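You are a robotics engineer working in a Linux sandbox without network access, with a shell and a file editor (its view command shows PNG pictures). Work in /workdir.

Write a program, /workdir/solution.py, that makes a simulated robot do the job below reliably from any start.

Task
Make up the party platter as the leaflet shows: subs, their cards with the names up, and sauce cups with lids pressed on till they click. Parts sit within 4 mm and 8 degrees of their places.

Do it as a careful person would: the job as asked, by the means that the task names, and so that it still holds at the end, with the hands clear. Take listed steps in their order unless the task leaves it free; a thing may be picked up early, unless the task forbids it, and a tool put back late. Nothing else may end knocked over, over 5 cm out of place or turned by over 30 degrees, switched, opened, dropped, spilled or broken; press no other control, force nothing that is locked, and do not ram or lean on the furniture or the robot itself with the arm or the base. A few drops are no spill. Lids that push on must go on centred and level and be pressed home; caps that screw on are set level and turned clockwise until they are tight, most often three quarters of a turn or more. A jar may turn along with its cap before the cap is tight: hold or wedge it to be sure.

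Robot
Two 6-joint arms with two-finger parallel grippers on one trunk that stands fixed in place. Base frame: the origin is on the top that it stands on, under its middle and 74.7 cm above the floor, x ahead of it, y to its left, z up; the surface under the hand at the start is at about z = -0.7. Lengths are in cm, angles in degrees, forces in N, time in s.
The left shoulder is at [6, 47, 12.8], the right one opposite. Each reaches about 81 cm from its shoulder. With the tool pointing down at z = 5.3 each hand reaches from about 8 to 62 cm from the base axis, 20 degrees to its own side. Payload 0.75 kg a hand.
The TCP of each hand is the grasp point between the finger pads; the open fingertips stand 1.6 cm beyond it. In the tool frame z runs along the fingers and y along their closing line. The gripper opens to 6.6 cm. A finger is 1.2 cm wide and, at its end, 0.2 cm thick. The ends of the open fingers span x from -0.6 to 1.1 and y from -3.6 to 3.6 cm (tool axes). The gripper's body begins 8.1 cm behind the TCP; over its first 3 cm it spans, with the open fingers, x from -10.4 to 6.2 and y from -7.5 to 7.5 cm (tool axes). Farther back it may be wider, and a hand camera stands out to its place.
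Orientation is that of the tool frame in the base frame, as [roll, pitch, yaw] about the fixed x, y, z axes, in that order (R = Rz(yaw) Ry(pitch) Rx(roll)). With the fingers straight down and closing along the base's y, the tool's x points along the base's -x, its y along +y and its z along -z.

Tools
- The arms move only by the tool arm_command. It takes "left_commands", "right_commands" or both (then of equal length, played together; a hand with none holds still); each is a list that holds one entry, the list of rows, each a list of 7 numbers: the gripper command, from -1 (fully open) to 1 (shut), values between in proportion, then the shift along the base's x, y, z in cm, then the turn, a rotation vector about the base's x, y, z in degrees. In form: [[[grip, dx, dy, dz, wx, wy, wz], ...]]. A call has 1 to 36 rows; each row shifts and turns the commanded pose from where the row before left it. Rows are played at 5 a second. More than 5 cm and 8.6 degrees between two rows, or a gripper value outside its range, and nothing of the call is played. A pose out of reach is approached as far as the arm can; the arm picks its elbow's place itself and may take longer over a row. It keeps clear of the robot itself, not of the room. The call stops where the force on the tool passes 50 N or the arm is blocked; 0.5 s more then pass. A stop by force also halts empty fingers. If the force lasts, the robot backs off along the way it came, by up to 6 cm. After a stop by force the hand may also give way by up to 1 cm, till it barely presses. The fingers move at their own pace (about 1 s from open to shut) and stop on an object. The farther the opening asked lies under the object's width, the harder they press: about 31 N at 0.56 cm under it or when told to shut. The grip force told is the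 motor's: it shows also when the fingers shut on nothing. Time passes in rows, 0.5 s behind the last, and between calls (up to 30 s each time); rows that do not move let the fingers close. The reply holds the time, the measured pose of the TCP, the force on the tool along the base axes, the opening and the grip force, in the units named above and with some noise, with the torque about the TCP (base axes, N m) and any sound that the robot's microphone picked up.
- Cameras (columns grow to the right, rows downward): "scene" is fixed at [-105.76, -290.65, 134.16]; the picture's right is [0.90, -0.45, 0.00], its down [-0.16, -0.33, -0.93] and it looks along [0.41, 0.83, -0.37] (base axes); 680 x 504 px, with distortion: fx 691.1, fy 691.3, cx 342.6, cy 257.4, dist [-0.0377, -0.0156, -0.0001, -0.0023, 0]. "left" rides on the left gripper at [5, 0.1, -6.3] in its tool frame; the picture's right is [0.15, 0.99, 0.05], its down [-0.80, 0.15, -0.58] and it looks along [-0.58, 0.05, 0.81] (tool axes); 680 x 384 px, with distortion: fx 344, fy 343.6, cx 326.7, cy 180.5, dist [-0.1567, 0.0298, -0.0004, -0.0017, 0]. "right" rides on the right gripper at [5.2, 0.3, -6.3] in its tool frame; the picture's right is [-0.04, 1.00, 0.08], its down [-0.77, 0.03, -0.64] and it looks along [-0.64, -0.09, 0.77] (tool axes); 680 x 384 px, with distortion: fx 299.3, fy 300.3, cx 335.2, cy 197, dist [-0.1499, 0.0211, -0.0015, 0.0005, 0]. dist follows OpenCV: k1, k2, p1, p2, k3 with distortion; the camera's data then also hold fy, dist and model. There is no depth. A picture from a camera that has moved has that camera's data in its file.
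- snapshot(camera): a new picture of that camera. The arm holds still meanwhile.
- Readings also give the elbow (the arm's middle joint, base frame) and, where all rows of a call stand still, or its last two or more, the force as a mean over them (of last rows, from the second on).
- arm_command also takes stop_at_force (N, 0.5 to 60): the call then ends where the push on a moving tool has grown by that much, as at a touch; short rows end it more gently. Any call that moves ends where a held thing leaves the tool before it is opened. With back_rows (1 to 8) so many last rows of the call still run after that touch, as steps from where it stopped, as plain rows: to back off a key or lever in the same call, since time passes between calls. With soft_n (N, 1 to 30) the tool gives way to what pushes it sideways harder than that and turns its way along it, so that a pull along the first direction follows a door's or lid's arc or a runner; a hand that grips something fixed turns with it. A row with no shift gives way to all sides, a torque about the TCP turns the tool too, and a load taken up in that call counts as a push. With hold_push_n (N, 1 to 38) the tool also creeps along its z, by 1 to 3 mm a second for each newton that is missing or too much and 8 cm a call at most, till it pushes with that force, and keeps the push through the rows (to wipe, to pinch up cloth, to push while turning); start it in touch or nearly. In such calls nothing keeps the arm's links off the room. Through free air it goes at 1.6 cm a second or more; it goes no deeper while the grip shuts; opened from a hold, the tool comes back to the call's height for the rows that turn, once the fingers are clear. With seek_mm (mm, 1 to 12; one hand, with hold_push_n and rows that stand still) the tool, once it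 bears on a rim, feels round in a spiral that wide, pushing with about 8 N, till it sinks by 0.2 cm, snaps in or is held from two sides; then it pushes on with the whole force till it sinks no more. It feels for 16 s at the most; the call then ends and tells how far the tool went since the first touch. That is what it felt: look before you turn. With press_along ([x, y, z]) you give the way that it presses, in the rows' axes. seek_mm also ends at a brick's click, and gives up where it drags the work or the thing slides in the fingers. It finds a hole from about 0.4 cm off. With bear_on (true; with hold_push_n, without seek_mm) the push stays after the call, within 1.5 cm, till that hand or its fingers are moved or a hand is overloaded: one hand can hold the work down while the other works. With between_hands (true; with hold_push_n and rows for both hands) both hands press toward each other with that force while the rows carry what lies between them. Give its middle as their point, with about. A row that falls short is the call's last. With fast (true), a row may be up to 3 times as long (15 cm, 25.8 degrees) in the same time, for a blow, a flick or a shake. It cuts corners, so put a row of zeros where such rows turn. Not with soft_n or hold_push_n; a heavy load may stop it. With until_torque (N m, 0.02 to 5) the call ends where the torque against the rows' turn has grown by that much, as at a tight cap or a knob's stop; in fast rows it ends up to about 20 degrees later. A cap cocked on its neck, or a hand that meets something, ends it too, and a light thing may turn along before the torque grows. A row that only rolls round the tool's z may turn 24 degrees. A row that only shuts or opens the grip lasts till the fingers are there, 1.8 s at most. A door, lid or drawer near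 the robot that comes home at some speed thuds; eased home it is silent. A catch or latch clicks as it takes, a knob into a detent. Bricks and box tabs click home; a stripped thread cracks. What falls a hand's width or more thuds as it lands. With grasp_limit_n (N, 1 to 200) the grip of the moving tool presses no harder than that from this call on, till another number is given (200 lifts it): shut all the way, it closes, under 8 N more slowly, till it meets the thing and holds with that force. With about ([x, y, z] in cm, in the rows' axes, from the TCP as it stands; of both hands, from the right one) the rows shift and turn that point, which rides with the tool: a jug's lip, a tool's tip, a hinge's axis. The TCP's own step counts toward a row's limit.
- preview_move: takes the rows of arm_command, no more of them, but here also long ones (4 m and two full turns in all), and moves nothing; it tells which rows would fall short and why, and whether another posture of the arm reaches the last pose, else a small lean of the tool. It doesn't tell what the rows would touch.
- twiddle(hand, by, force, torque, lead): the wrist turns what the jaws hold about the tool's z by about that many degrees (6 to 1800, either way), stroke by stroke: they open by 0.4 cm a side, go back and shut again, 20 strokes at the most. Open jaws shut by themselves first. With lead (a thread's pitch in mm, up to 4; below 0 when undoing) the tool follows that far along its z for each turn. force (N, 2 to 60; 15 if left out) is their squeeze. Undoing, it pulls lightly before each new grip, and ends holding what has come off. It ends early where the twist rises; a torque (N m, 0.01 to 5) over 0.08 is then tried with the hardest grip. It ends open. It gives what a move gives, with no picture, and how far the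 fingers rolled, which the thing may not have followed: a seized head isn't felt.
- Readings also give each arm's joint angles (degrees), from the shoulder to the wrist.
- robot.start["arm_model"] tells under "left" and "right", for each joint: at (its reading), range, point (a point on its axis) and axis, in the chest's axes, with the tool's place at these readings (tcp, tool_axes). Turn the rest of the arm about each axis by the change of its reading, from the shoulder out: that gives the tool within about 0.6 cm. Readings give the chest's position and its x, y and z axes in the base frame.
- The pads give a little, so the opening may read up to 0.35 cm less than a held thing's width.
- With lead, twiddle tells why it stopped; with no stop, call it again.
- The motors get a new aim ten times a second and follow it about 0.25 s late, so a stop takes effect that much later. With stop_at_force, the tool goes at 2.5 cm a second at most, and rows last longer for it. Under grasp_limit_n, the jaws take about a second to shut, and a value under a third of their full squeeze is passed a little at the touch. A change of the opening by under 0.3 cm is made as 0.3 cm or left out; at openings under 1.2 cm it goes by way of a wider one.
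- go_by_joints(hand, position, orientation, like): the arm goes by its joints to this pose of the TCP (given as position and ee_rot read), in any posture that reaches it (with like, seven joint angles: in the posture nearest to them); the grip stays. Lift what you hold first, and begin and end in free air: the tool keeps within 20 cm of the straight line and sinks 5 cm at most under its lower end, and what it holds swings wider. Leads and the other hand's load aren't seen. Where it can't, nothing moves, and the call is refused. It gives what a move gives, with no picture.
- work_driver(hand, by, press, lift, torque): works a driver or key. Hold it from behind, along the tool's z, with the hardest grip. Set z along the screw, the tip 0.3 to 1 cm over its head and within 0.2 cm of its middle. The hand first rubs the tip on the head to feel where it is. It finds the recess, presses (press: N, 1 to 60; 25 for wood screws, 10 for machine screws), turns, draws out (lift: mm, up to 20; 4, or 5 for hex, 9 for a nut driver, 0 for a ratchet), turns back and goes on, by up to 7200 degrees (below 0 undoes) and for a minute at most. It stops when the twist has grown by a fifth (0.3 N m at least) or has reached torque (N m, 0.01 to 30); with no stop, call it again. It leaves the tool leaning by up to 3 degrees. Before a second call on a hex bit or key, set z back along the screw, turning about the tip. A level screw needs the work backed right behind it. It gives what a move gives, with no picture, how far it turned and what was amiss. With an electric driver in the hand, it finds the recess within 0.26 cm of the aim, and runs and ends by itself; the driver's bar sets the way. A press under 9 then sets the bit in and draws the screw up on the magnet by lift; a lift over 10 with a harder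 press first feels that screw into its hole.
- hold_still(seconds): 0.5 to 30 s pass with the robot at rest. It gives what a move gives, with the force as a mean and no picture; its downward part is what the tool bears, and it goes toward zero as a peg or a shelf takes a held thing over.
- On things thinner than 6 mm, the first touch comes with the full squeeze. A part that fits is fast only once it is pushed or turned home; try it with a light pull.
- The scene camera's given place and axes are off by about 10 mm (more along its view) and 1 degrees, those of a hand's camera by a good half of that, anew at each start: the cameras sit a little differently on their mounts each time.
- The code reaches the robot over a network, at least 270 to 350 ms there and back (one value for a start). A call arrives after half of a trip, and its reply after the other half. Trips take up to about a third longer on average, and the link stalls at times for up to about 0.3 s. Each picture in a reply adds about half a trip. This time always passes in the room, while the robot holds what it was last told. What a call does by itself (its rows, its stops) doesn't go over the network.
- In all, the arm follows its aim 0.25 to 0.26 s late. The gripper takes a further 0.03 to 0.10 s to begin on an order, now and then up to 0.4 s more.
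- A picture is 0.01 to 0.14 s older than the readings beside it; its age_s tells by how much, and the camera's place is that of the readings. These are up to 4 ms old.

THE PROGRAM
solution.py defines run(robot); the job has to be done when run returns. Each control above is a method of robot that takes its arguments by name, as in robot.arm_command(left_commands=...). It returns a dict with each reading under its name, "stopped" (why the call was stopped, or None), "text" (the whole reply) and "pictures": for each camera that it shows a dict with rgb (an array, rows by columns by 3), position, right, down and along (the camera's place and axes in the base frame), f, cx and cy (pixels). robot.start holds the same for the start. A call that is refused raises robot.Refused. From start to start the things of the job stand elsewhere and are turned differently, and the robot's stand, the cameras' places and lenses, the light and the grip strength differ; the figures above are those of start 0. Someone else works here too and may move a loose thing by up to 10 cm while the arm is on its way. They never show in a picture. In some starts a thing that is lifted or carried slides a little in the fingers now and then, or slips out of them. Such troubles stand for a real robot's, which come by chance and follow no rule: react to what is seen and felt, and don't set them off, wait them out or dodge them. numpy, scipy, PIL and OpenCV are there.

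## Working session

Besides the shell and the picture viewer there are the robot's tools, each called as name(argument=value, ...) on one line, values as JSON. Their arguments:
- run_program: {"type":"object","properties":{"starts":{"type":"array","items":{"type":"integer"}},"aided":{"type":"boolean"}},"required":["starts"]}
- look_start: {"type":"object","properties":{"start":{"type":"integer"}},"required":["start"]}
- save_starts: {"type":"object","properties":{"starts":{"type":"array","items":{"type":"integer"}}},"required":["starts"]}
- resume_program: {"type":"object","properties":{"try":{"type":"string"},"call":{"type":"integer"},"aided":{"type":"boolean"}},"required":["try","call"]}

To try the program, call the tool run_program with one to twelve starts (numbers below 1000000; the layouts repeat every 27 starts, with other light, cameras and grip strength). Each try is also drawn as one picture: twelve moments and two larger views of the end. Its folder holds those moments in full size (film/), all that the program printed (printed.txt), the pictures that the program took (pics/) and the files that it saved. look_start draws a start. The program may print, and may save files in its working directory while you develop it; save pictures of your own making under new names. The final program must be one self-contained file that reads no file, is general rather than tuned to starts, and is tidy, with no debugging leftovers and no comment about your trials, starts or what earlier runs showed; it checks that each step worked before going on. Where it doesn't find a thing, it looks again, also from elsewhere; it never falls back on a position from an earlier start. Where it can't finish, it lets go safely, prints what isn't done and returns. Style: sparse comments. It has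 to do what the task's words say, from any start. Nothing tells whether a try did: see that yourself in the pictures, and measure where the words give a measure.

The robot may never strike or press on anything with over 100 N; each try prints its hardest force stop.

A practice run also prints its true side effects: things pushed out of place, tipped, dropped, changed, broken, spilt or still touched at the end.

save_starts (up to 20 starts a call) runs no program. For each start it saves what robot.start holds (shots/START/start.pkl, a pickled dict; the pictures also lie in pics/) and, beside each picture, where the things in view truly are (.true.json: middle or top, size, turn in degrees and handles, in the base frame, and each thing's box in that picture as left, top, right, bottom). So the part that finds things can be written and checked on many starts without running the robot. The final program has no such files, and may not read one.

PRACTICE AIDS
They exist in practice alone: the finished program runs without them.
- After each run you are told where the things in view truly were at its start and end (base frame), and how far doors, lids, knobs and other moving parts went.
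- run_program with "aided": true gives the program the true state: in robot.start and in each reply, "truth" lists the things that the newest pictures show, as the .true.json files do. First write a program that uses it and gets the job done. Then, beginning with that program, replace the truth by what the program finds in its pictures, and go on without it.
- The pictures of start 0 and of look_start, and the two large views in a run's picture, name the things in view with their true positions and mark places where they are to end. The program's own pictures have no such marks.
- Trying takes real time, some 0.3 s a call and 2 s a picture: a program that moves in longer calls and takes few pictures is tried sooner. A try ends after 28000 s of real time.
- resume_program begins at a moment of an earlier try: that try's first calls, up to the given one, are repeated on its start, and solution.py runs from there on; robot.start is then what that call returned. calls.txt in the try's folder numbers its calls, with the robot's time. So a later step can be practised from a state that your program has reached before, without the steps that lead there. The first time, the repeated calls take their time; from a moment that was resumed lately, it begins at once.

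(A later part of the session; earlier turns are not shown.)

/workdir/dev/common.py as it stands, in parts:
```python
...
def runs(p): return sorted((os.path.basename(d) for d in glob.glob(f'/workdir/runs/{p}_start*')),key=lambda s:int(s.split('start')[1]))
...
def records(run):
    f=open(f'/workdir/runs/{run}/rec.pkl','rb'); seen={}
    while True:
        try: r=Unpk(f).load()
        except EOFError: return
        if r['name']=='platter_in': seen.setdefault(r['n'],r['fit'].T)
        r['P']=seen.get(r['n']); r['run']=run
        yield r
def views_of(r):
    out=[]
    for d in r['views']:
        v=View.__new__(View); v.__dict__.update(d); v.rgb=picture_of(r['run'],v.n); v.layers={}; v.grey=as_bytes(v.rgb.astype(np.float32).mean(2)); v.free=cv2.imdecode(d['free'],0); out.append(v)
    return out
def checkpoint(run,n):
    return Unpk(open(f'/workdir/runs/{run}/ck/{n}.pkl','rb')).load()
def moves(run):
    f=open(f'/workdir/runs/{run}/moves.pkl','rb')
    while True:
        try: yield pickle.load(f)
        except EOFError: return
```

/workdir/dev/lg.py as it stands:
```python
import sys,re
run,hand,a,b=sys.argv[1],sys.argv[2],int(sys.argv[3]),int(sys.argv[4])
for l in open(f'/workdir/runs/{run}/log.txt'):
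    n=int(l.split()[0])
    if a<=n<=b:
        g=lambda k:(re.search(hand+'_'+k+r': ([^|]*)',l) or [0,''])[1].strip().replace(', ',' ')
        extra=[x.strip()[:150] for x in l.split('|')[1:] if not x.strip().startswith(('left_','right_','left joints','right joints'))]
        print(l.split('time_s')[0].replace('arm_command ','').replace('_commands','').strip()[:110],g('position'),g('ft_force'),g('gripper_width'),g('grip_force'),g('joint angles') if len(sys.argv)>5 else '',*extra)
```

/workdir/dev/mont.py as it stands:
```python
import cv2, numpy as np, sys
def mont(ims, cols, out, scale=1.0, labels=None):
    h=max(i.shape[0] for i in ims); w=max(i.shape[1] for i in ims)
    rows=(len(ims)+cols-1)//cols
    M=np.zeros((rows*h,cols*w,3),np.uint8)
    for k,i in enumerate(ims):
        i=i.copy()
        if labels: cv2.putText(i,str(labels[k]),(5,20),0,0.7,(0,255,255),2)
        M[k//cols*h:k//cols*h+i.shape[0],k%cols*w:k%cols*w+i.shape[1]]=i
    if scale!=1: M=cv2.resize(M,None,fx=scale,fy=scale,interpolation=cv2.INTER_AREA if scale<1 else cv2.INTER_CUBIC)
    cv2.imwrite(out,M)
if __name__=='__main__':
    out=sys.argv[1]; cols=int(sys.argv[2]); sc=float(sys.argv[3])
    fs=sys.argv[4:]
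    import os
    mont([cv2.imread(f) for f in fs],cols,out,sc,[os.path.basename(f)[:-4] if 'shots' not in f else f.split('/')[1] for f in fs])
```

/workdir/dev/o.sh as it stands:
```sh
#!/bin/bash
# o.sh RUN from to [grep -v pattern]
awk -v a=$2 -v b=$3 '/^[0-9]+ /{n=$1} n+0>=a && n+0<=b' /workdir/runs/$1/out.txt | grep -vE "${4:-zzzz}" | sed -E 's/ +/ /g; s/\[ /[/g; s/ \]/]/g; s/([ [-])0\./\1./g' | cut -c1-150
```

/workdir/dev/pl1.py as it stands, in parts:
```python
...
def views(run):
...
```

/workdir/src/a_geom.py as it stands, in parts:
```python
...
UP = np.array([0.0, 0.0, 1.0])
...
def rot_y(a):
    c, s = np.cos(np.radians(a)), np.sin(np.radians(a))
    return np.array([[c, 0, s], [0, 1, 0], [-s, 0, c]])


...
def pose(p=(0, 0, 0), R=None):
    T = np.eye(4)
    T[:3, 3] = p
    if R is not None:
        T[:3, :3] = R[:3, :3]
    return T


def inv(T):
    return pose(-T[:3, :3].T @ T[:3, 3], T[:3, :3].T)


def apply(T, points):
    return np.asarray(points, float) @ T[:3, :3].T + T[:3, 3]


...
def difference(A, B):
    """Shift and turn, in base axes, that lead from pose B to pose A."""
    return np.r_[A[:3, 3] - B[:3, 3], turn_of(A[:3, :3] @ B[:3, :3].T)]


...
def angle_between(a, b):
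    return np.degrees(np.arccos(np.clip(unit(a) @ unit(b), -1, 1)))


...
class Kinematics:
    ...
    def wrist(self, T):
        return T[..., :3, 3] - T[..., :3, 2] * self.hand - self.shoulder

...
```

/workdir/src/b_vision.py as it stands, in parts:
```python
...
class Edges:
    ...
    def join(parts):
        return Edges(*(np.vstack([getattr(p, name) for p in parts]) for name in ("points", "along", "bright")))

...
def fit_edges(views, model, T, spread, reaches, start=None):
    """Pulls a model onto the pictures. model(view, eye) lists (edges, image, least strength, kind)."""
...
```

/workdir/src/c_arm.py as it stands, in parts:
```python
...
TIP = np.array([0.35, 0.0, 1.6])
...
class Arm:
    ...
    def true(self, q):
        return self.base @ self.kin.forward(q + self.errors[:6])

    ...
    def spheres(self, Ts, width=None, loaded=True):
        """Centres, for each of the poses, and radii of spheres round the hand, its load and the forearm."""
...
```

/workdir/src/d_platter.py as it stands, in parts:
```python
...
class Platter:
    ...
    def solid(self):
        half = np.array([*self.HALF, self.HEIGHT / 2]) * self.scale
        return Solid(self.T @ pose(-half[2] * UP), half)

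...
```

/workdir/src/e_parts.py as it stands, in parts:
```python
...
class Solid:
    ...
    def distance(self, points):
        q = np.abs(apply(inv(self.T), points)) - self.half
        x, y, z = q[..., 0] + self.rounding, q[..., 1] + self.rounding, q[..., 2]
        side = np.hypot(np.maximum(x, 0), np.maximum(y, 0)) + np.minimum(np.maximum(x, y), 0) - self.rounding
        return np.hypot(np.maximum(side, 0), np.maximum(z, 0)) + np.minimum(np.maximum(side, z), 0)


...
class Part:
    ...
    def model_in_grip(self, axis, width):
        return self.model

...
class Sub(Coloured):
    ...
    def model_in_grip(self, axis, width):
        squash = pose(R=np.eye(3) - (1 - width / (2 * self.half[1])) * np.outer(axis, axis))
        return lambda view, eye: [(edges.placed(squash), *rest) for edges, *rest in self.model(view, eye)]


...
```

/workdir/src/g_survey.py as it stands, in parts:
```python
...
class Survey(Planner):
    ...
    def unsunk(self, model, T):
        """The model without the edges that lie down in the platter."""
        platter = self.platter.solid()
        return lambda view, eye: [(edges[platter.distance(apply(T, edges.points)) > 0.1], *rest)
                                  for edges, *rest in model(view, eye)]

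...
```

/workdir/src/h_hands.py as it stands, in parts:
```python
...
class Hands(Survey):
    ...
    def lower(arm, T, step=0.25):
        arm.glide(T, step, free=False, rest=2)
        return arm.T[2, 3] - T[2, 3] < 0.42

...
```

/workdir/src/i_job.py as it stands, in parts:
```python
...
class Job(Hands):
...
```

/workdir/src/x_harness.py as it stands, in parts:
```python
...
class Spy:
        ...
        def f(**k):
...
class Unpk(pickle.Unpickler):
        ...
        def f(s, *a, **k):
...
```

View /tmp/m.png

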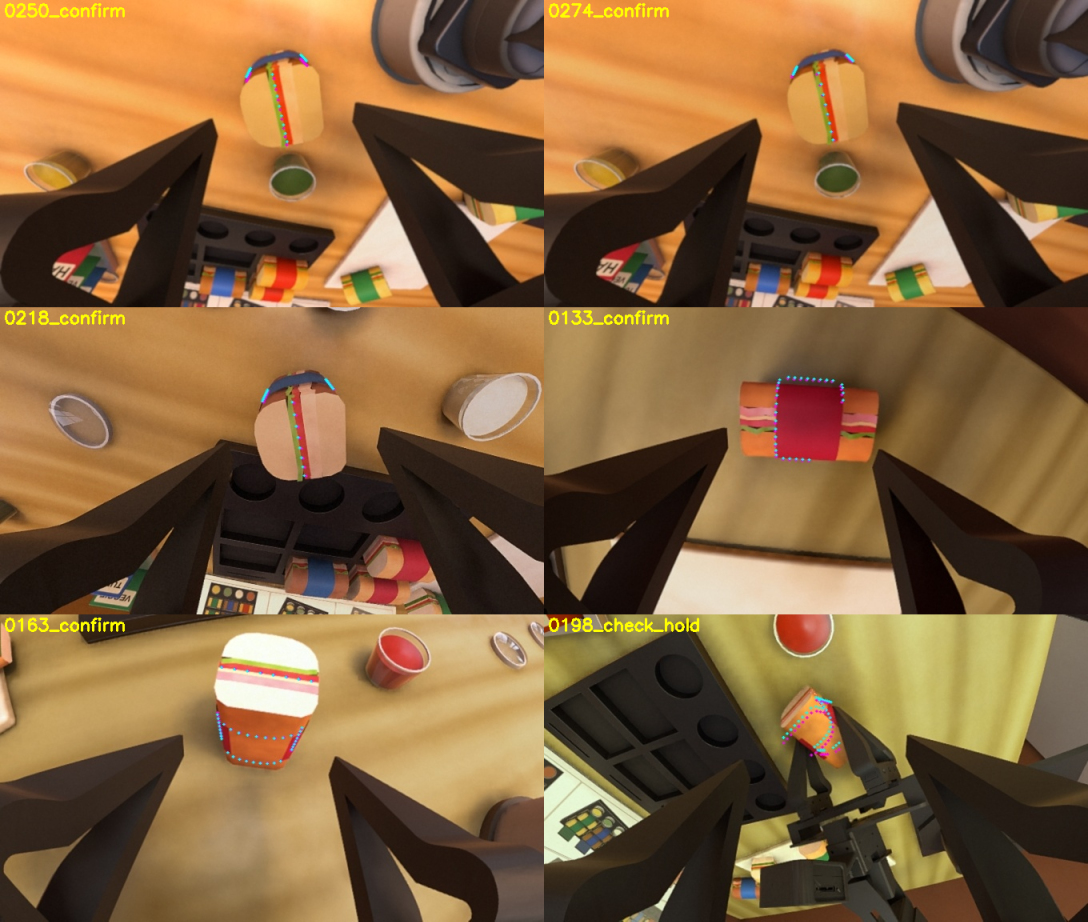

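```bash
cd /workdir && dev/o.sh 030_start4 555 600 'platter_in'; python3 dev/lg.py 030_start4 right 569 575 j | cut -c1-330; python3 dev/lg.py 030_start4 left 569 575 j | cut -c1-330
```

```text
556 confirm honey mustard cup r 1 48 1.0 [.06 .02 -.01 -.02 .01 -.] | err [.1 -.07 .08] yaw 0 tilt 0/0
558 confirm honey mustard cup r 1 94 .98 [-.02 -. -.03 -.14 .25 .] | err [.08 -.08 .05] yaw 0 tilt 0/0
563 move 5 [.03 .1 -.04 -.09 -.1 .06] F [1. . 2.] 
565 set_aside 
570 check_hold honey mustard cup r 12 71 .65 [.07 .1 -.08 8.4 -4.14 -1.7] | err [.17 .57 .22] yaw -0 tilt 45/1
571 !! None True
Trying again: out of reach
574 !! None True
Trying again: out of reach
576 !! None True
Trying again: out of reach
578 !! None True
Trying again: out of reach
580 !! None True
Trying again: out of reach
582 !! None True
Trying again: out of reach
584 !! None True
Trying again: out of reach
586 move OFF 13 [.3 -. .79 .27 -.73 -.39] F [1. 1. 2.] 
587 move 10 [-.07 .01 .44 .27 .61 .24] F [. -1. 8.] 
587 release w 5.06
590 make_leg == honey mustard cup left cost .9 last True at [8.91 -8.99 1.42] lean 7 t 1237.9
593 confirm honey mustard cup l 2 10 .21 [-.54 -.68 .15 -.02 .07 .] | err [1.14 .78 .74] yaw 0 tilt 2/0
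593 find_again 
598 make_leg == honey mustard cup left cost 1.2 last True at [7.21 -10.53 .84] lean 9 t 1268.2
569 {'left': (19, -1.0)} None [16.25 -3.75 3.83] [-1.6 -5.4 -0.5] 5.06 4.7 [77.0 32.4 0.0 80.4 -0.9 79.8 2.5]
570 snapshot {'camera': 'left'} None taken     
571 {'right': (7, 1.0)} None [16.41 -3.43 3.54] [-2.8 -11.6 -0.3] 5.06 4.8 [76.2 60.3 0.0 38.5 0.9 125.2 1.8] right hand out of reach, approached as far as the arm can: row 5 (row 5: joint 5 at its end (1 is at the shoulder); short by 0.1 cm and 3.0 degrees)
572 {'right': (4, 1.0), 'grasp_limit_n': 4.5} None [16.4 -3.43 3.55] [-3.6 -11.4 -0.3] 5.06 4.9 [76.2 60.4 0.0 38.4 0.9 125.3 1.8]
573 {'left': (19, -1.0)} None [16.41 -3.43 3.55] [-2.1 -10.6 0.0] 5.06 4.3 [76.2 60.4 0.0 38.4 0.9 125.3 1.8]
574 {'right': (23, 1.0)} None [16.39 -3.57 3.67] [0.5 4.9 -2.2] 5.06 5.1 [76.2 60.3 0.0 38.4 0.9 125.8 2.1] right hand out of reach, approached as far as the arm can: row 1 (row 1: joint 5 at its end (1 is at the shoulder); short by 1.8 cm and 0.0 degrees)
575 {'right': (4, 1.0), 'grasp_limit_n': 4.5} None [16.39 -3.57 3.67] [0.8 4.0 -2.0] 5.06 4.5 [76.2 60.3 0.0 38.4 0.9 125.8 2.1]
569 {'left': (19, -1.0)} None [11.18 18.81 16.78] [0.6 -0.3 1.1] 6.46 0.1 [80.5 -34.2 0.0 139.7 -2.0 38.8 6.0]
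570 snapshot {'camera': 'left'} None taken     
571 {'right': (7, 1.0)} None [11.18 18.81 16.78] [1.1 -0.8 1.1] 6.46 0.0 [80.5 -34.2 0.0 139.7 -2.0 38.8 6.0] right hand out of reach, approached as far as the arm can: row 5 (row 5: joint 5 at its end (1 is at the shoulder); short by 0.1 cm and 3.0 degrees)
572 {'right': (4, 1.0), 'grasp_limit_n': 4.5} None [11.18 18.81 16.78] [0.5 -0.9 0.7] 6.46 0.0 [80.5 -34.2 0.0 139.7 -2.0 38.8 6.0]
573 {'left': (19, -1.0)} None [26.78 48.23 22.41] [-3.0 -0.2 -2.0] 6.46 0.0 [-4.1 -13.0 0.0 108.2 0.7 108.8 1.7]
574 {'right': (23, 1.0)} None [26.78 48.23 22.41] [-2.8 -1.7 -2.2] 6.46 0.0 [-4.1 -13.0 0.0 108.2 0.7 108.8 1.7] right hand out of reach, approached as far as the arm can: row 1 (row 1: joint 5 at its end (1 is at the shoulder); short by 1.8 cm and 0.0 degrees)
575 {'right': (4, 1.0), 'grasp_limit_n': 4.5} None [26.78 48.23 22.41] [-3.0 -0.6 -1.5] 6.46 0.0 [-4.1 -13.0 0.0 108.2 0.7 108.8 1.7]
```

```bash
cd /workdir && grep -E "make_leg|hand_over|Trying" runs/030_start3/out.txt | sed -n 7,18p | cut -c1-120; dev/o.sh 030_start3 330 420 'platter_in' | head -50
```

```text
279 make_leg == turkey card right cost 7.4 last False at [ 46.88 -12.83   4.18] lean 45 t 553.5
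292 hand_over 
331 make_leg == ham card right cost 7.5 last False at [ 51.72 -12.65   4.19] lean 45 t 670.4
343 hand_over 
383 make_leg == veggie card right cost 8.2 last False at [ 42.09 -13.01   4.14] lean 45 t 780.4
396 hand_over 
Trying again: the veggie card doesn't go into its slot
Trying again: the veggie card doesn't go into its slot
Trying again: stopped in row 6 (left hand): the force on the tool passed its limit at 54 N (the readings are from after 
1097 hand_over 
Trying again: out of reach
1116 hand_over 
331 confirm turkey card l 6 138 .78 [.11 -.15 -.11 4.39 .1 -.06] | err [-. .08 -.08] yaw -0 tilt 4/3
331 make_leg == ham card right cost 7.5 last False at [51.72 -12.65 4.19] lean 45 t 670.4
334 confirm ham card r 1 180 .98 [-.05 .01 .03 .23 .52 -.31] | err [-.04 -.05 -.04] yaw 0 tilt 1/0
336 confirm ham card r 1 265 .9 [-.03 . -.05 -.05 1.17 -.23] | err [-.06 -.05 -.09] yaw -0 tilt 0/0
341 move 6 [. -.05 . -.26 .02 .39] F [-7. -3. 1.] 
343 hand_over 
347 check_hold ham card r 1 129 .93 [-.08 -.04 .09 -.97 .27 .03] | err [-.09 -.02 .04] yaw -0 tilt 1/0
350 confirm ham card l 1 147 .99 [.05 .05 .02 .67 -.56 -.26] | err [-.04 .03 .05] yaw -0 tilt 0/0
352 move 6 [.03 .06 .01 -.09 .21 .04] F [-. -. 2.] 
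353 release w .14
362 check_hold ham card l 1 126 .98 [-.03 .07 -.06 1.33 .67 -.34] | err [.07 .1 -.08] yaw -1 tilt 1/1
366 move 6 [.15 -.1 .53 -.37 -.74 .12] F [-2. 2. 11.] 
370 move 6 [.07 -.17 .53 -.23 -.36 -.04] F [-3. 2. 12.] 
374 move 6 [.02 . .12 -.14 -.06 .16] F [. -1. 2.] 
375 move 13 [.15 .06 .19 -.07 -.27 .34] F [1. -. .] 
376 move 4 [-.01 -.05 .08 .01 -.07 -.08] F [-1. -. 2.] 
378 check_hold ham card l 1 103 .97 [.01 .01 -.03 .36 .36 -.05] | err [.07 .02 -.1] yaw -1 tilt 0/1
378 release w .14
383 confirm ham card l 1 176 .99 [-.12 -.13 -.13 .1 .27 .09] | err [-.03 -.02 -.1] yaw -0 tilt 0/0
383 make_leg == veggie card right cost 8.2 last False at [42.09 -13.01 4.14] lean 45 t 780.4
386 confirm veggie card r 1 151 .82 [-.04 .01 .08 .08 -.23 .07] | err [-.06 -.01 -.04] yaw 0 tilt 1/0
389 confirm veggie card r 1 264 .89 [-.04 .01 -.03 -.12 1.13 -.73] | err [-.09 -.01 -.07] yaw -1 tilt 0/0
394 move 6 [-.12 -.08 -.11 -.22 .34 -.04] F [-4. -3. 1.] 
396 hand_over 
400 check_hold veggie card r 1 118 .86 [-.02 -.04 .05 -.84 -.38 -.13] | err [-.1 -.02 -.04] yaw -0 tilt 1/0
403 confirm veggie card l 1 140 .99 [.01 -.08 -.06 -1.24 .24 .47] | err [-.09 -.11 -.1] yaw 0 tilt 2/0
408 move 6 [-.12 .07 -.03 .33 .11 .1] F [-. 1. 2.] 
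409 release w .14
419 check_hold veggie card l 1 115 .99 [-.02 .02 .01 .66 1.41 -.12] | err [.07 -.01 -.07] yaw -0 tilt 2/1
```

```bash
cd /workdir && dev/o.sh 030_start3 419 500 | head -30; cat > dev/t2.py <<'E'
from common import *
job,steps,n=checkpoint('030_start3',383)
arm=job.arms[0]; print(arm.kin.limits.T, arm.errors)
for m in moves('030_start3'):
    if 413<=m['n']<=445 and m['hand']=='left':
        T=arm.true(m['q']); print(m['n'],int(m['free']),len(m['rows']),m['q'].round(1),'miss',(m['q']-m['want'][-1]).round(1),'xyz',difference(T,arm.true(m['want'][-1]))[:3],'d',np.linalg.norm(arm.kin.wrist(m['aim'])).round(2),m['force'].round())
E
python3 dev/t2.py
```

```text
419 check_hold veggie card l 1 115 .99 [-.02 .02 .01 .66 1.41 -.12] | err [.07 -.01 -.07] yaw -0 tilt 2/1
419 platter_in l 7 19 1.0 [-. -.01 . -.05 -.01 -.02] | err [-.03 -.07 .] yaw -0 tilt 0/0
419 platter_in r 7 65 1.0 [-. -.01 . -.02 -.02 -.04] | err [-.03 -.07 .] yaw -0 tilt 0/0
423 move 6 [.14 -.09 .78 -.94 -.64 .28] F [-1. 3. 15.] 
425 move 6 [.15 -.22 .88 -1. -.86 .1] F [-. 1. 17.] 
429 move 6 [.27 -.16 .82 -1.03 -.65 .43] F [1. -1. 15.] 
433 move 6 [.21 -.18 .87 -.78 -.79 .2] F [. 1. 17.] 
437 move 6 [.18 -.12 .79 -.71 -.59 -.01] F [-1. 2. 16.] 
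441 move 6 [.23 -.2 .89 -.74 -.82 -.14] F [. . 16.] 
445 move 6 [.23 -.14 .82 -.61 -.59 .04] F [-. 1. 16.] 
450 check_hold veggie card l 1 125 .98 [-.01 .04 .01 .51 -.06 -.] | err [.03 .06 -.06] yaw -1 tilt 0/1
450 platter_in l 7 21 1.0 [-. . . -.06 .04 .01] | err [-.03 -.05 .] yaw -0 tilt 0/0
450 platter_in r 7 16 1.0 [-.01 .01 . -.04 .04 -.02] | err [-.04 -.05 .] yaw -0 tilt 0/0
454 move 6 [.22 -.18 .84 -1.02 -.72 .45] F [. . 16.] 
458 move 6 [.23 -.28 .88 -1.27 -.75 .12] F [-. -1. 16.] 
462 move 6 [.13 -.2 .8 -.89 -.44 .09] F [-. 1. 15.] 
466 move 6 [.22 -.09 .86 -1.06 -.74 .16] F [-. 1. 16.] 
470 move 6 [.12 -.09 .86 -.78 -.64 .05] F [-1. 2. 15.] 
474 move 6 [.2 -.23 .91 -.97 -.85 .09] F [1. -. 16.] 
478 move 6 [.19 -.17 .88 -.93 -.87 .06] F [-1. . 15.] 
484 check_hold veggie card l 1 124 .98 [-.01 .01 .02 .13 -.03 .01] | err [.04 -.04 -.07] yaw -1 tilt 0/1
484 platter_in l 7 20 1.0 [. -.03 .03 -.05 .03 .01] | err [-.03 -.09 .03] yaw -0 tilt 0/0
484 platter_in r 7 16 1.0 [-.02 -.01 .02 -.01 .02 -.05] | err [-.05 -.07 .02] yaw -0 tilt 0/0
488 move 6 [.17 -.23 .89 -1.08 -.95 -.13] F [. -. 15.] 
492 move 6 [.11 -.17 .78 -.66 -.54 -.34] F [. -1. 14.] 
496 move 6 [.13 -.11 .8 -.88 -.54 .12] F [-. 1. 15.] 
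500 move 6 [.24 -.14 .84 -.66 -.75 .06] F [. -1. 14.] 
[[-175. -104.    2. -175. -105. -175.]
 [ 175.   70.  178.  175.  126.  175.]] [-0.59 -0.14  0.44  1.32  0.18 -0.31 -0.13  0.07 -0.05 -0.03 -0.05 -0.69 -0.27 -0.    0.03 -0.16 -0.19]
415 1 18 [-51.9   7.9 112.8  40.6  44.2  99.8] miss [ 0.2  0.2 -0.6 -0.5  0.3  0.4] xyz [ 0.17 -0.07  0.14] d 38.29 [1. 0. 2.]
416 1 3 [-52.1   7.9 113.   40.9  44.2  99.4] miss [-0.1  0.2 -0.4 -0.2  0.3  0. ] xyz [ 0.03 -0.13  0.07] d 38.16 [ 2. -3.  0.]
420 1 4 [-56.4   8.3 120.4  63.2  42.3  75.2] miss [ 0.   0.1 -0.1  0.5  0.2 -0.4] xyz [0.11 0.01 0.07] d 35.12 [ 0. -0.  2.]
421 1 3 [-56.4   8.3 120.6  63.2  42.1  75.7] miss [ 0.   0.1  0.1  0.5 -0.   0.1] xyz [ 0.04  0.05 -0.04] d 35.12 [ 2. -4. -0.]
422 1 3 [-56.4   8.3 120.4  63.   42.1  75.3] miss [ 0.   0.1 -0.1  0.3  0.  -0.3] xyz [ 0.09 -0.04  0.06] d 35.47 [ 0. -0. -0.]
423 0 8 [-56.4   8.4 120.7  64.3  41.6  73.3] miss [ 0.  -0.9 -0.2 -0.   0.2 -0.1] xyz [ 0.14 -0.09  0.78] d 34.9 [-1.  3. 15.]
424 1 2 [-56.5   8.4 120.3  62.8  42.3  75.3] miss [-0.1  0.1 -0.   0.1  0.1 -0.4] xyz [ 0.   -0.02 -0.02] d 35.5 [ 0. -0.  0.]
425 0 8 [-56.5   8.5 120.5  64.5  41.7  73.2] miss [-0.1 -0.9 -0.4  0.2  0.2 -0.3] xyz [ 0.15 -0.22  0.88] d 34.94 [-0.  1. 17.]
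426 1 2 [-56.4   8.2 120.5  62.6  42.1  75.6] miss [-0.1 -0.  -0.  -0.2  0.  -0. ] xyz [-0.04 -0.02  0.  ] d 35.08 [ 2. -2.  0.]
427 1 3 [-56.4   8.2 120.7  63.1  42.1  75.6] miss [-0.1  0.   0.1  0.4  0.  -0. ] xyz [-0.01  0.02 -0.03] d 35.07 [ 1. -2.  0.]
428 1 3 [-56.4   8.1 120.5  62.6  42.1  75.6] miss [-0.  -0.  -0.  -0.1  0.  -0. ] xyz [-0.02 -0.02  0.02] d 35.42 [-0.  0. -0.]
429 0 8 [-56.2   8.5 120.5  64.2  41.6  73.4] miss [ 0.1 -0.7 -0.6 -0.2  0.2 -0. ] xyz [ 0.27 -0.16  0.82] d 34.86 [ 1. -1. 15.]
430 1 2 [-56.3   8.5 119.8  62.2  42.4  75.9] miss [ 0.2  0.1 -0.4 -0.4  0.2  0.2] xyz [0.14 0.   0.07] d 35.56 [ 0.  0. -1.]
431 1 3 [-56.4   8.4 120.3  62.9  42.2  75.3] miss [ 0.1 -0.   0.1  0.3  0.  -0.4] xyz [0.06 0.05 0.03] d 35.2 [ 3. -4. -0.]
432 1 3 [-56.5   8.5 120.   62.4  42.4  75.7] miss [-0.   0.1 -0.2 -0.2  0.2  0. ] xyz [ 0.03 -0.02 -0.  ] d 35.53 [-1.  3. -0.]
433 0 8 [-56.5   8.7 120.2  64.2  41.9  73.6] miss [-0.  -0.8 -0.5 -0.   0.4  0.1] xyz [ 0.21 -0.18  0.87] d 34.96 [ 0.  1. 17.]
434 1 3 [-56.5   8.  120.8  63.3  41.9  75. ] miss [-0.2 -0.1  0.2  0.5 -0.1 -0.6] xyz [-0.06 -0.09  0.04] d 35.0 [ 2. -4. -0.]
435 1 3 [-56.5   8.  120.8  62.8  42.   75.8] miss [-0.2 -0.1  0.2  0.   0.   0.2] xyz [-0.15 -0.05 -0.04] d 35.32 [-2.  2. -0.]
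436 1 3 [-56.3   8.  120.8  62.6  41.9  75.6] miss [-0.1 -0.   0.2 -0.2 -0.1 -0. ] xyz [-0.11  0.01 -0.09] d 35.33 [-3.  3. -0.]
437 0 8 [-56.2   8.3 120.9  64.3  41.4  73.8] miss [ 0.1 -0.9 -0.4 -0.2  0.1  0.4] xyz [ 0.18 -0.12  0.79] d 34.78 [-1.  2. 16.]
438 1 2 [-56.7   8.5 120.2  62.2  42.3  75.8] miss [-0.1  0.   0.1 -0.3  0.   0.1] xyz [-0.14  0.   -0.1 ] d 35.57 [-1.  4.  1.]
439 1 3 [-56.7   8.5 120.2  62.6  42.5  75.5] miss [-0.2  0.   0.1  0.1  0.2 -0.2] xyz [-0.08  0.02 -0.03] d 35.58 [-1.  0. -0.]
440 1 3 [-56.7   8.5 120.2  62.6  42.5  75.5] miss [-0.2  0.   0.1  0.1  0.2 -0.2] xyz [-0.08  0.01 -0.03] d 35.58 [-1.  1. -0.]
441 0 8 [-56.5   8.7 120.2  64.3  41.7  73.8] miss [ 0.1 -0.9 -0.4  0.1  0.1  0.3] xyz [ 0.23 -0.2   0.89] d 35.04 [ 0.  0. 16.]
442 1 3 [-56.5   8.  120.8  63.4  41.8  74.9] miss [-0.3  0.   0.1  0.6 -0.2 -0.7] xyz [-0.07 -0.21  0.03] d 34.98 [ 2. -5.  0.]
443 1 3 [-56.5   8.  120.5  62.3  42.3  76.3] miss [-0.3  0.  -0.3 -0.5  0.4  0.7] xyz [-0.13 -0.13  0.06] d 35.31 [-1.  0.  0.]
444 1 3 [-56.4   8.  120.8  62.7  42.   75.2] miss [-0.2  0.   0.  -0.1  0.  -0.4] xyz [-0.11 -0.07 -0.04] d 34.96 [ 1. -2. -0.]
445 0 8 [-56.1   8.3 120.8  64.2  41.5  74. ] miss [ 0.1 -0.8 -0.5 -0.3  0.2  0.6] xyz [ 0.23 -0.14  0.82] d 34.73 [-0.  1. 16.]
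```

```bash
cd /workdir && cat > dev/t2.py <<'E'
from common import *
job,steps,n=checkpoint('030_start3',383)
arm=job.arms[0]
print(job.platter.T)
for m in moves('030_start3'):
    if m['n'] in (419,416,423,374):
        T=arm.true(m['q']); print(m['n'],T)
        P,r=arm.spheres(T[None],0.14,False)
        for p in job.parts+[job.platter,job.leaflet]:
            d=p.solid().distance(P[0])-r
            if d.min()<1.5: print('  ',p,p.T[:3,3],d.min().round(2),d.argmin(),apply(inv(T),P[0,d.argmin()]))
        print('  table',(P[0,:,2]-r).min()-job.platter.table)
E
python3 dev/t2.py; cd runs/030_start3; ls film; python3 ../../dev/mont.py /tmp/m.png 2 0.8 ov/0418_check_hold.jpg ov/0419_check_hold.jpg ov/0449_check_hold.jpg ov/0450_check_hold.jpg
```

```text
[[ 1.   -0.01  0.   30.88]
 [ 0.01  1.    0.    7.66]
 [ 0.    0.    1.    1.56]
 [ 0.    0.    0.    1.  ]]
374 [[ 0.7   0.01  0.71 17.68]
 [ 0.03 -1.   -0.01 18.94]
 [ 0.71  0.02 -0.7   8.29]
 [ 0.    0.    0.    1.  ]]
   ham card [20.17 18.78  4.17] -0.21 2 [-0.09  0.15  1.5 ]
  table 6.947741127884257
416 [[ 0.81  0.02  0.58 39.05]
 [ 0.01 -1.    0.01 18.95]
 [ 0.58 -0.   -0.81  9.9 ]
 [ 0.    0.    0.    1.  ]]
  table 8.764676911838997
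423 [[ 0.69  0.02  0.73 38.6 ]
 [ 0.03 -1.   -0.   18.98]
 [ 0.73  0.03 -0.69  8.84]
 [ 0.    0.    0.    1.  ]]
   ham card [20.17 18.78  4.17] -1.14 35 [ -9.2   0.  -11.7]
   turkey card [30.78 18.86  4.21] 1.11 35 [ -9.2   0.  -11.7]
  table 7.217386011769955
00_0s.png
01_68s.png
02_153s.png
03_280s.png
04_540s.png
05_831s.png
06_1134s.png
07_1548s.png
08_2119s.png
09_2475s.png
10_2891s.png
11_3221s.png
```

View /tmp/m.png

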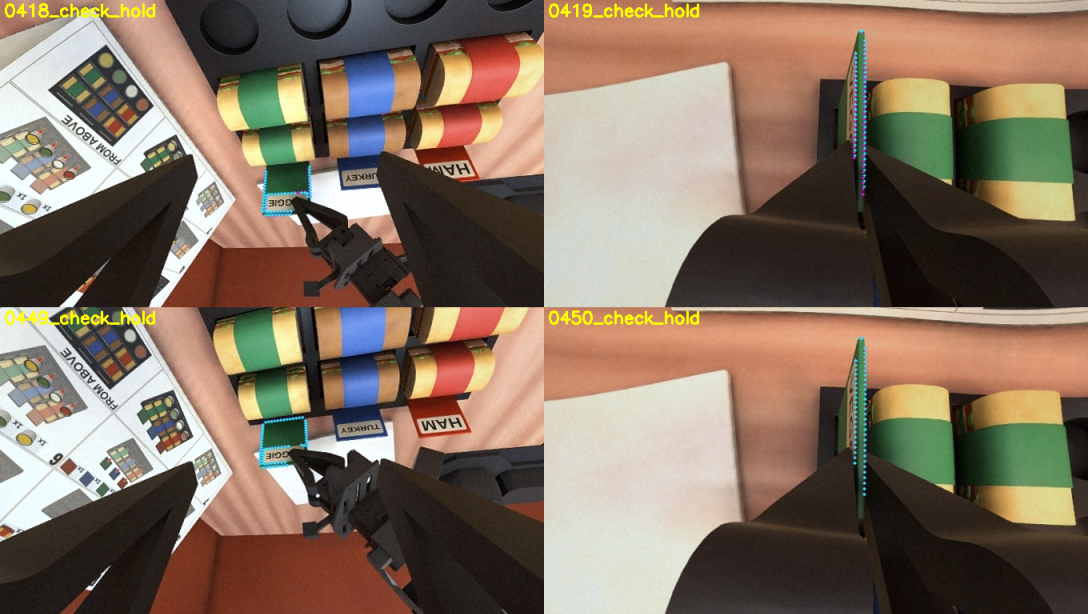

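```bash
cd /workdir && dev/o.sh 030_start16 385 395 'move'; dev/o.sh 030_start16 418 428 'move'; dev/o.sh 030_start18 255 264 'zzz'; grep -E "^(257|262) " runs/030_start18/log.txt | grep -o "[a-z]* hand out of reach.*" | cut -c1-200; grep -E "^(186) " runs/030_start2/log.txt | grep -o "[a-z]* hand out of reach.*" | cut -c1-200;  grep -E "^(1115) " runs/030_start3/log.txt | grep -o "[a-z]* hand out of reach.*" | cut -c1-200; dev/o.sh 030_start18 720 740 'move|platter_in'; cd runs; python3 ../dev/mont.py /tmp/m.png 2 0.8 030_start4/ov/0568_check_hold.jpg 030_start4/ov/0570_check_hold.jpg 030_start16/ov/0389_confirm.jpg 030_start16/ov/0390_confirm.jpg
```

```text
385 platter_in r 7 96 .99 [-.01 .01 -.01 .28 .03 -.03] | err [-.04 .02 -.01] yaw -0 tilt 0/0
385 platter_in l 7 116 1.0 [.04 -.08 -.06 .27 -.15 -.02] | err [.02 -.07 -.06] yaw -0 tilt 0/0
385 check_hold veggie card r 12 76 .61 [.21 -.27 .45 -4.44 -17.46 .18] | err [1.2 -.15 .83] yaw 6 tilt 53/1
385 release w .1
390 platter_in r 7 167 1.0 [-.02 .02 .02 .12 .03 -.02] | err [-.04 .02 .02] yaw -0 tilt 0/0
390 platter_in l 7 115 1.0 [.04 -.08 -.03 .05 -.16 -.02] | err [.02 -.07 -.03] yaw -0 tilt 0/0
390 confirm veggie card r 6 136 .78 [-.04 -.05 .02 -.57 .46 -.18] | err [-.16 -.03 .1] yaw -0 tilt 1/0
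Trying again: the veggie card doesn't sit right
390 make_leg == veggie card right cost .9 last True at [22.57 -30.73 3.49] lean 0 t 817.5
393 confirm veggie card r 1 71 .92 [-. -.04 . .22 .42 .13] | err [-.12 -.03 .08] yaw -0 tilt 0/0
393 platter_in r 6 235 1.0 [.04 .02 .02 -.01 -.04 -.09] | err [.02 .03 .02] yaw -0 tilt 0/0
393 confirm veggie card r 1 71 .92 [-. -. . .01 .04 .02] | err [-.12 -.03 .09] yaw -0 tilt 1/0
393 make_leg == turkey card right cost .2 last True at [42.13 -37.65 3.37] lean 0 t 829.3
395 confirm turkey card r 1 74 .96 [-.28 -.03 .01 .28 -.36 -.03] | err [-.14 -.04 -.03] yaw -0 tilt 0/0
418 platter_in r 7 76 1.0 [-.04 .03 -.01 .18 .04 .2] | err [-.03 .06 -.01] yaw -0 tilt 0/0
418 platter_in l 7 79 1.0 [.01 -.03 -. .13 -.02 .21] | err [.03 . -.] yaw -0 tilt 0/0
418 check_hold turkey card r 12 72 .56 [.28 -.21 -.04 -3.19 -18.5 .41] | err [1.3 -.11 .35] yaw 5 tilt 54/1
418 release w .1
423 platter_in r 7 123 1.0 [-.01 . -. .16 .02 .16] | err [. .03 -.] yaw -0 tilt 0/0
423 platter_in l 7 79 1.0 [.01 -.03 -. .17 -.01 .21] | err [.03 . -.] yaw -0 tilt 0/0
423 confirm turkey card r 6 140 .81 [-. .02 -.05 -1.75 .04 .17] | err [-.06 .03 .03] yaw -0 tilt 2/0
Trying again: the turkey card doesn't sit right
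423 make_leg == turkey card right cost 1.0 last True at [32.03 -29.93 3.49] lean 0 t 886.8
426 confirm turkey card r 1 76 .99 [-.04 -.03 -.08 .93 .31 .41] | err [-.1 -.02 .] yaw 0 tilt 1/1
426 platter_in r 6 188 1.0 [-.01 .01 . .01 .04 .05] | err [. .04 .] yaw -0 tilt 0/0
426 confirm turkey card r 1 74 .99 [. . -. .05 -.05 -.02] | err [-.1 -.01 -.] yaw 0 tilt 1/1
426 make_leg == ham card right cost .2 last True at [50.34 -34.86 3.4] lean 0 t 898.7
428 confirm ham card r 1 77 1.0 [-.5 -.12 -.09 1.18 -2.23 .09] | err [-.05 -.04 -.1] yaw -0 tilt 3/3
257 !! None True
258 check_hold veggie sub l 1 43 .74 [.08 .07 -.03 .87 -1.53 -.21] | err [.19 .2 .14] yaw -0 tilt 2/4
260 move 3 [-.09 .05 .06 -.01 -.19 -.14] F [-. -1. 2.] 
260 release w 5.38
262 !! None True
Trying again: out of reach
262 make_leg == veggie sub left cost .8 last True at [8.91 18.05 2.29] lean 0 t 517.9
right hand out of reach, approached as far as the arm can: row 21 (row 21: the arm would meet the other arm; short by 2.2 cm and 2.0 degrees) | right joints allow a turn about the tool's z of: [100.0,
left hand out of reach, approached as far as the arm can: row 2 (row 2: the arm would meet the other arm; short by 0.4 cm and 0.0 degrees) | right_position: [21.99, 4.45, 12.08] | right_ee_rot: [180.0
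right hand out of reach, approached as far as the arm can: row 30 (row 30: the arm would meet the robot's body; short by 3.5 cm and 2.0 degrees) | right joints allow a turn about the tool's z of: [60.
left hand out of reach, approached as far as the arm can: row 1 (row 1: joint 5 at its end (1 is at the shoulder); short by 0.5 cm and 0.0 degrees) | right_position: [25.61, 3.55, 18.49] | right_ee_ro
722 confirm ham sub r 1 40 .93 [-.11 -.27 .12 .16 1.3 -.1] | err [-.03 -.25 .11] yaw -0 tilt 2/0
722 confirm ham sub l 1 32 .97 [.01 -.13 -.03 .16 2.34 .21] | err [.08 -.02 .02] yaw 0 tilt 3/0
722 confirm turkey sub r 1 41 .89 [-.12 -.03 -. 2.31 1.55 .42] | err [.01 -.12 .05] yaw 0 tilt 1/0
722 confirm turkey sub l 1 34 1.0 [-.11 -.15 .3 .89 .48 -.11] | err [-.12 .01 .34] yaw -0 tilt 0/0
722 confirm veggie sub r 2 24 .73 [-.23 -.08 .14 -.28 -.86 -.19] | err [-.25 -.17 .19] yaw -0 tilt 1/0
722 confirm veggie sub l 2 14 .74 [. -.04 -.02 -1.33 -.17 .3] | err [-.01 -.13 .03] yaw 0 tilt 1/0
725 confirm veggie sub l 1 34 .94 [-.1 .07 .11 -.73 .77 -.43] | err [-.11 -.02 .16] yaw -0 tilt 2/0
727 confirm veggie sub l 1 36 .95 [-.12 .07 .1 -.75 .54 -.43] | err [-.14 -.02 .14] yaw -0 tilt 2/0
727 make_leg == veggie sub left cost inf last True at [44.82 5.2 2.79] lean 178 t 1487.1
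729 confirm veggie sub l 2 35 .8 [-.02 -.09 .03 -.05 .35 .22] | err [-.16 -.1 .18] yaw -0 tilt 2/0
729 confirm veggie sub l 2 35 .8 [-. . -. . .05 .01] | err [-.16 -.1 .18] yaw -0 tilt 2/0
Trying again: there is no way to take the veggie sub
729 make_leg == veggie sub left cost inf last True at [44.8 5.11 2.82] lean 178 t 1491.3
731 confirm veggie sub l 2 35 .8 [. -.04 -.02 .2 .71 .14] | err [-.16 -.14 .15] yaw -0 tilt 3/0
731 confirm veggie sub l 2 34 .77 [-. . -. .02 .24 .04] | err [-.16 -.14 .15] yaw -0 tilt 3/0
Trying again: there is no way to take the veggie sub
731 make_leg == veggie sub left cost inf last True at [44.81 5.08 2.8] lean 177 t 1495.2
733 confirm veggie sub l 2 35 .8 [-.03 .01 .01 -.29 -.65 -.25] | err [-.19 -.13 .16] yaw -0 tilt 2/0
733 confirm veggie sub l 2 35 .8 [-. -. -. -.01 -.14 -.02] | err [-.19 -.13 .16] yaw -0 tilt 2/0
Trying again: there is no way to take the veggie sub
733 make_leg == veggie sub left cost inf last True at [44.77 5.09 2.81] lean 178 t 1499.2
735 confirm veggie sub l 2 34 .77 [-.03 .12 .04 .72 .01 -.01] | err [-.22 -. .2] yaw -0 tilt 2/0
Trying again: there is no way to take the veggie sub
735 make_leg == veggie sub left cost inf last True at [44.74 5.21 2.85] lean 178 t 1503.2
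737 confirm veggie sub l 1 39 .97 [.23 -.11 .01 -.41 -1.68 .07] | err [.01 -.11 .21] yaw -0 tilt 1/0
737 confirm veggie sub l 1 38 .95 [.01 -. . -.07 -.69 -.01] | err [.01 -.11 .21] yaw -0 tilt 0/0
737 confirm veggie sub l 1 22 .96 [-.04 . .02 -.08 1.22 -.17] | err [.04 -.11 .06] yaw -0 tilt 2/0
739 confirm ham card l 1 167 .92 [-.18 .06 -.01 .12 -.62 .16] | err [.14 -.1 .01] yaw -1 tilt 0/0
739 confirm turkey card l 1 69 .95 [.41 .03 -.01 .85 -2.12 -.75] | err [.09 -.15 .04] yaw -2 tilt 4/4
739 confirm veggie card l 1 49 .98 [.09 .02 .06 .54 -.58 -.12] | err [.05 -.15 .05] yaw -1 tilt 1/0
739 confirm sauce lid l 1 31 .97 [.01 -.29 -.1 -.01 -. .] | err [.12 -.1 .07] yaw 0 tilt 0/0
739 confirm sauce lid l 1 30 1.0 [. .1 -.08 -.03 -.02 .] | err [.1 -.03 .1] yaw 0 tilt 0/0
739 confirm sauce lid l 1 29 1.0 [-.01 -.05 -.02 . -. -.] 
739 confirm sauce lid l 1 28 .97 [.05 .19 -.02 -. -.03 -.] 
The platter is made up.
DONE 740 1521.8 1468 64
FINAL su1.2 su0.2 su1.3 su1.3 su2.6 su2.3 ca0.5 ca2.6/t4 ca0.5 cu1.1 cu2.4 cu1.2 cu2.2 li1.1 li2.4 li1.2 li78.7
```

View /tmp/m.png

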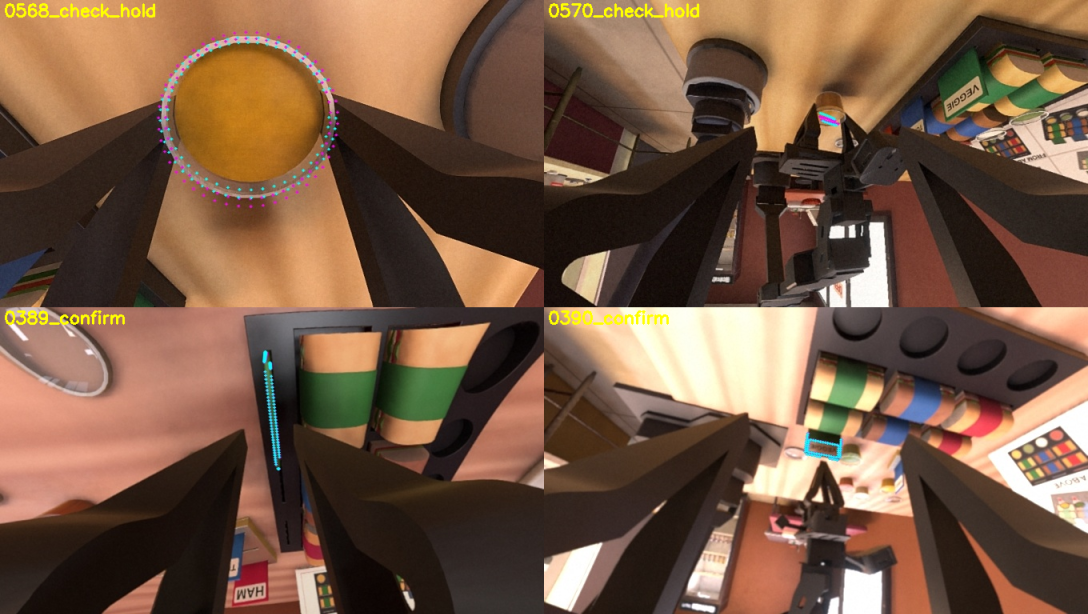

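```bash
cd /workdir/dev && cat > ch.py <<'E'
from common import *
for run in runs('030'):
    wide={int(l.split()[0]) for l in open(f'/workdir/runs/{run}/out.txt') if 'check_hold' in l and (' r 12 ' in l or ' l 12 ' in l)}
    for r in records(run):
        if r['name']=='check_hold' and r['n'] in wide:
            part=r['part']; kind=type(part).__name__.lower(); views=views_of(r); tool=views[0].tool
            H=inv(tool)@r['T0']; hold=H
            for _ in range(4):
                pads = pose(TIP * [1, 1, 0] + np.clip(hold[2, 3] - part.half[2] / 2, 0, 1.4) * UP)
                hold=pads@pose(R=rot_y(36))@inv(pads)@H
            job=Job.__new__(Job); job.platter=r['platter']
            model=job.unsunk(part.model_in_grip(hold[1,:3],views[0].width),tool@hold)
            spread = (0.3, 0.3, 0.3, 3, 3, 0.01 if isinstance(part, Round) else 3)
            f0=fit_edges(views,model,tool@hold,spread,(16,10,6,5)); f1=fit_edges(views,model,part.T,spread,(5,))
            ts=[t for t in r['truth'] if t['name'].endswith(kind) and np.linalg.norm(t['centre']-tool[:3,3])<5]
            t=ts and max(ts,key=lambda t:t['centre'][2])
            def d(f):
                per=[]
                for v in views:
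                    g=fit_edges([v],model,f.T,[1e-3]*6,(5,)); per.append(f'{g.hits}/{g.tried}')
                return f"{' '.join(per)} ls {f.least_share:.2f} tilt {angle_between(f.T[:3,2],UP):.0f} {f.T[:3,3]-r['gauge']-t['centre'] if t else ''}"
            e=views[1].T[:3,3]-part.at
            print(run[9:],r['n'],kind,'true',t and t['tilt'],f'far {np.linalg.norm(e):.0f} el {90-angle_between(e,UP):.0f} |',d(f0),'|',d(f1) if np.linalg.norm(difference(f0.T,f1.T))>2.5 else '')
E
python3 ch.py
```

```text
2 445 cup true 0 far 26 el 19 | 78/82 12/23 ls 0.59 tilt 1 [0.06 0.06 0.01] | 
2 516 cup true 1 far 34 el 32 | 74/84 14/23 ls 0.71 tilt 2 [-0.03  0.06 -0.03] | 
2 544 cup true 40 far 26 el 30 | 13/39 0/22 ls 0.19 tilt 57 [ 2.07  0.31 -0.68] | 40/44 29/29 ls 0.96 tilt 41 [-0.1   0.13  0.07]
2 634 lid true 0 far 26 el 19 | 79/96 6/22 ls 0.58 tilt 1 [-0.05  0.08  0.21] | 
2 646 lid true 3 far 34 el 32 | 53/92 18/33 ls 0.68 tilt 6 [-0.09 -0.18 -0.04] | 
2 657 lid true 5 far 34 el 32 | 38/95 16/34 ls 0.54 tilt 4 [-0.01 -0.2  -0.35] | 50/94 13/32 ls 0.53 tilt 11 [ 0.03 -0.19 -0.15]
2 662 lid true 11 far 34 el 46 | 59/91 2/30 ls 0.29 tilt 8 [0.03 0.07 0.04] | 60/91 4/30 ls 0.32 tilt 10 [0.06 0.09 0.04]
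2 666 lid true 3 far 26 el 18 | 60/92 7/22 ls 0.46 tilt 2 [ 0.04  0.01 -0.01] | 78/90 5/22 ls 0.33 tilt 3 [ 0.01 -0.02  0.15]
2 733 lid true [] far 34 el 32 | 83/98 17/31 ls 0.66 tilt 0  | 
3 1571 lid true [] far 35 el 30 | 85/99 14/35 ls 0.56 tilt 0  | 
3 1609 lid true [] far 44 el 29 | 79/96 12/27 ls 0.52 tilt 1  | 
4 570 cup true 1 far 34 el 31 | 53/84 13/21 ls 0.60 tilt 1 [-0.08  0.02  0.  ] | 73/90 3/19 ls 0.35 tilt 43 [0.17 0.56 0.15]
4 646 lid true 1 far 26 el 30 | 82/99 1/17 ls 0.62 tilt 1 [ 0.07 -0.01  0.16] | 
4 684 lid true 0 far 34 el 18 | 90/100 3/19 ls 0.65 tilt 3 [0.06 0.02 0.15] | 
4 764 lid true [] far 26 el 16 | 51/95 15/24 ls 0.72 tilt 3  | 
4 785 lid true [] far 26 el 32 | 53/97 3/25 ls 0.55 tilt 1  | 46/95 11/24 ls 0.62 tilt 9 
4 790 lid true [] far 26 el 31 | 40/95 5/27 ls 0.26 tilt 1  | 61/99 12/27 ls 0.55 tilt 7 
8 381 cup true 0 far 34 el 26 | 72/80 7/15 ls 0.60 tilt 2 [ 0.13  0.13 -0.04] | 
8 480 lid true 0 far 34 el 28 | 70/98 8/29 ls 0.36 tilt 2 [0.03 0.13 0.15] | 
8 598 lid true 0 far 34 el 14 | 85/94 11/33 ls 0.59 tilt 0 [ 0.07 -0.01  0.07] | 
16 377 card true 0 far 34 el 29 | 92/94 31/55 ls 0.59 tilt 1 [-0.03  0.04  0.04] | 
16 385 card true 1 far 36 el 32 | 85/87 16/42 ls 0.46 tilt 1 [ 0.01  0.01 -0.01] | 
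16 406 card true 0 far 34 el 29 | 94/97 31/52 ls 0.65 tilt 1 [-0.06 -0.05  0.05] | 
16 418 card true 1 far 36 el 32 | 86/88 17/41 ls 0.49 tilt 1 [ 0.08  0.   -0.1 ] | 
16 478 cup true 0 far 26 el 13 | 34/42 18/31 ls 0.60 tilt 2 [-0.06 -0.09  0.11] | 
16 535 cup true 0 far 26 el 13 | 41/41 14/31 ls 0.71 tilt 1 [-0.03  0.06  0.09] | 
16 565 cup true 1 far 34 el 27 | 40/41 9/28 ls 0.41 tilt 2 [-0.03  0.05  0.09] | 
16 626 lid true 1 far 26 el 12 | 54/96 6/35 ls 0.38 tilt 5 [-0.04 -0.04 -0.08] | 70/98 7/36 ls 0.33 tilt 1 [-0.01 -0.    0.1 ]
18 308 card true 0 far 26 el 30 | 37/85 73/73 ls 0.55 tilt 2 [-0.04 -0.14 -0.03] | 
18 355 card true 0 far 26 el 44 | 36/77 72/72 ls 0.56 tilt 2 [-0.11 -0.04 -0.04] | 
18 431 cup true 0 far 34 el 28 | 64/85 12/28 ls 0.62 tilt 1 [-0.11  0.09  0.06] | 
18 452 cup true 1 far 34 el 20 | 75/81 12/21 ls 0.60 tilt 2 [ 0.2  -0.07  0.03] | 
19 622 cup true 0 far 26 el 25 | 41/41 13/19 ls 0.70 tilt 0 [-0.01  0.08  0.08] | 
19 650 lid true 0 far 34 el 31 | 93/99 0/27 ls 0.10 tilt 1 [-0.07  0.05  0.2 ] | 
19 684 lid true [] far 26 el 26 | 75/91 16/29 ls 0.67 tilt 3  | 
19 719 lid true 0 far 34 el 40 | 74/95 23/33 ls 0.69 tilt 2 [-0.01  0.05  0.07] | 
19 759 lid true [] far 34 el 15 | 67/92 4/31 ls 0.29 tilt 3  | 
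22 198 sub true 168 far 26 el 54 | 0/24 13/34 ls 0.21 tilt 1 [0.18 0.18 0.49] | 
```

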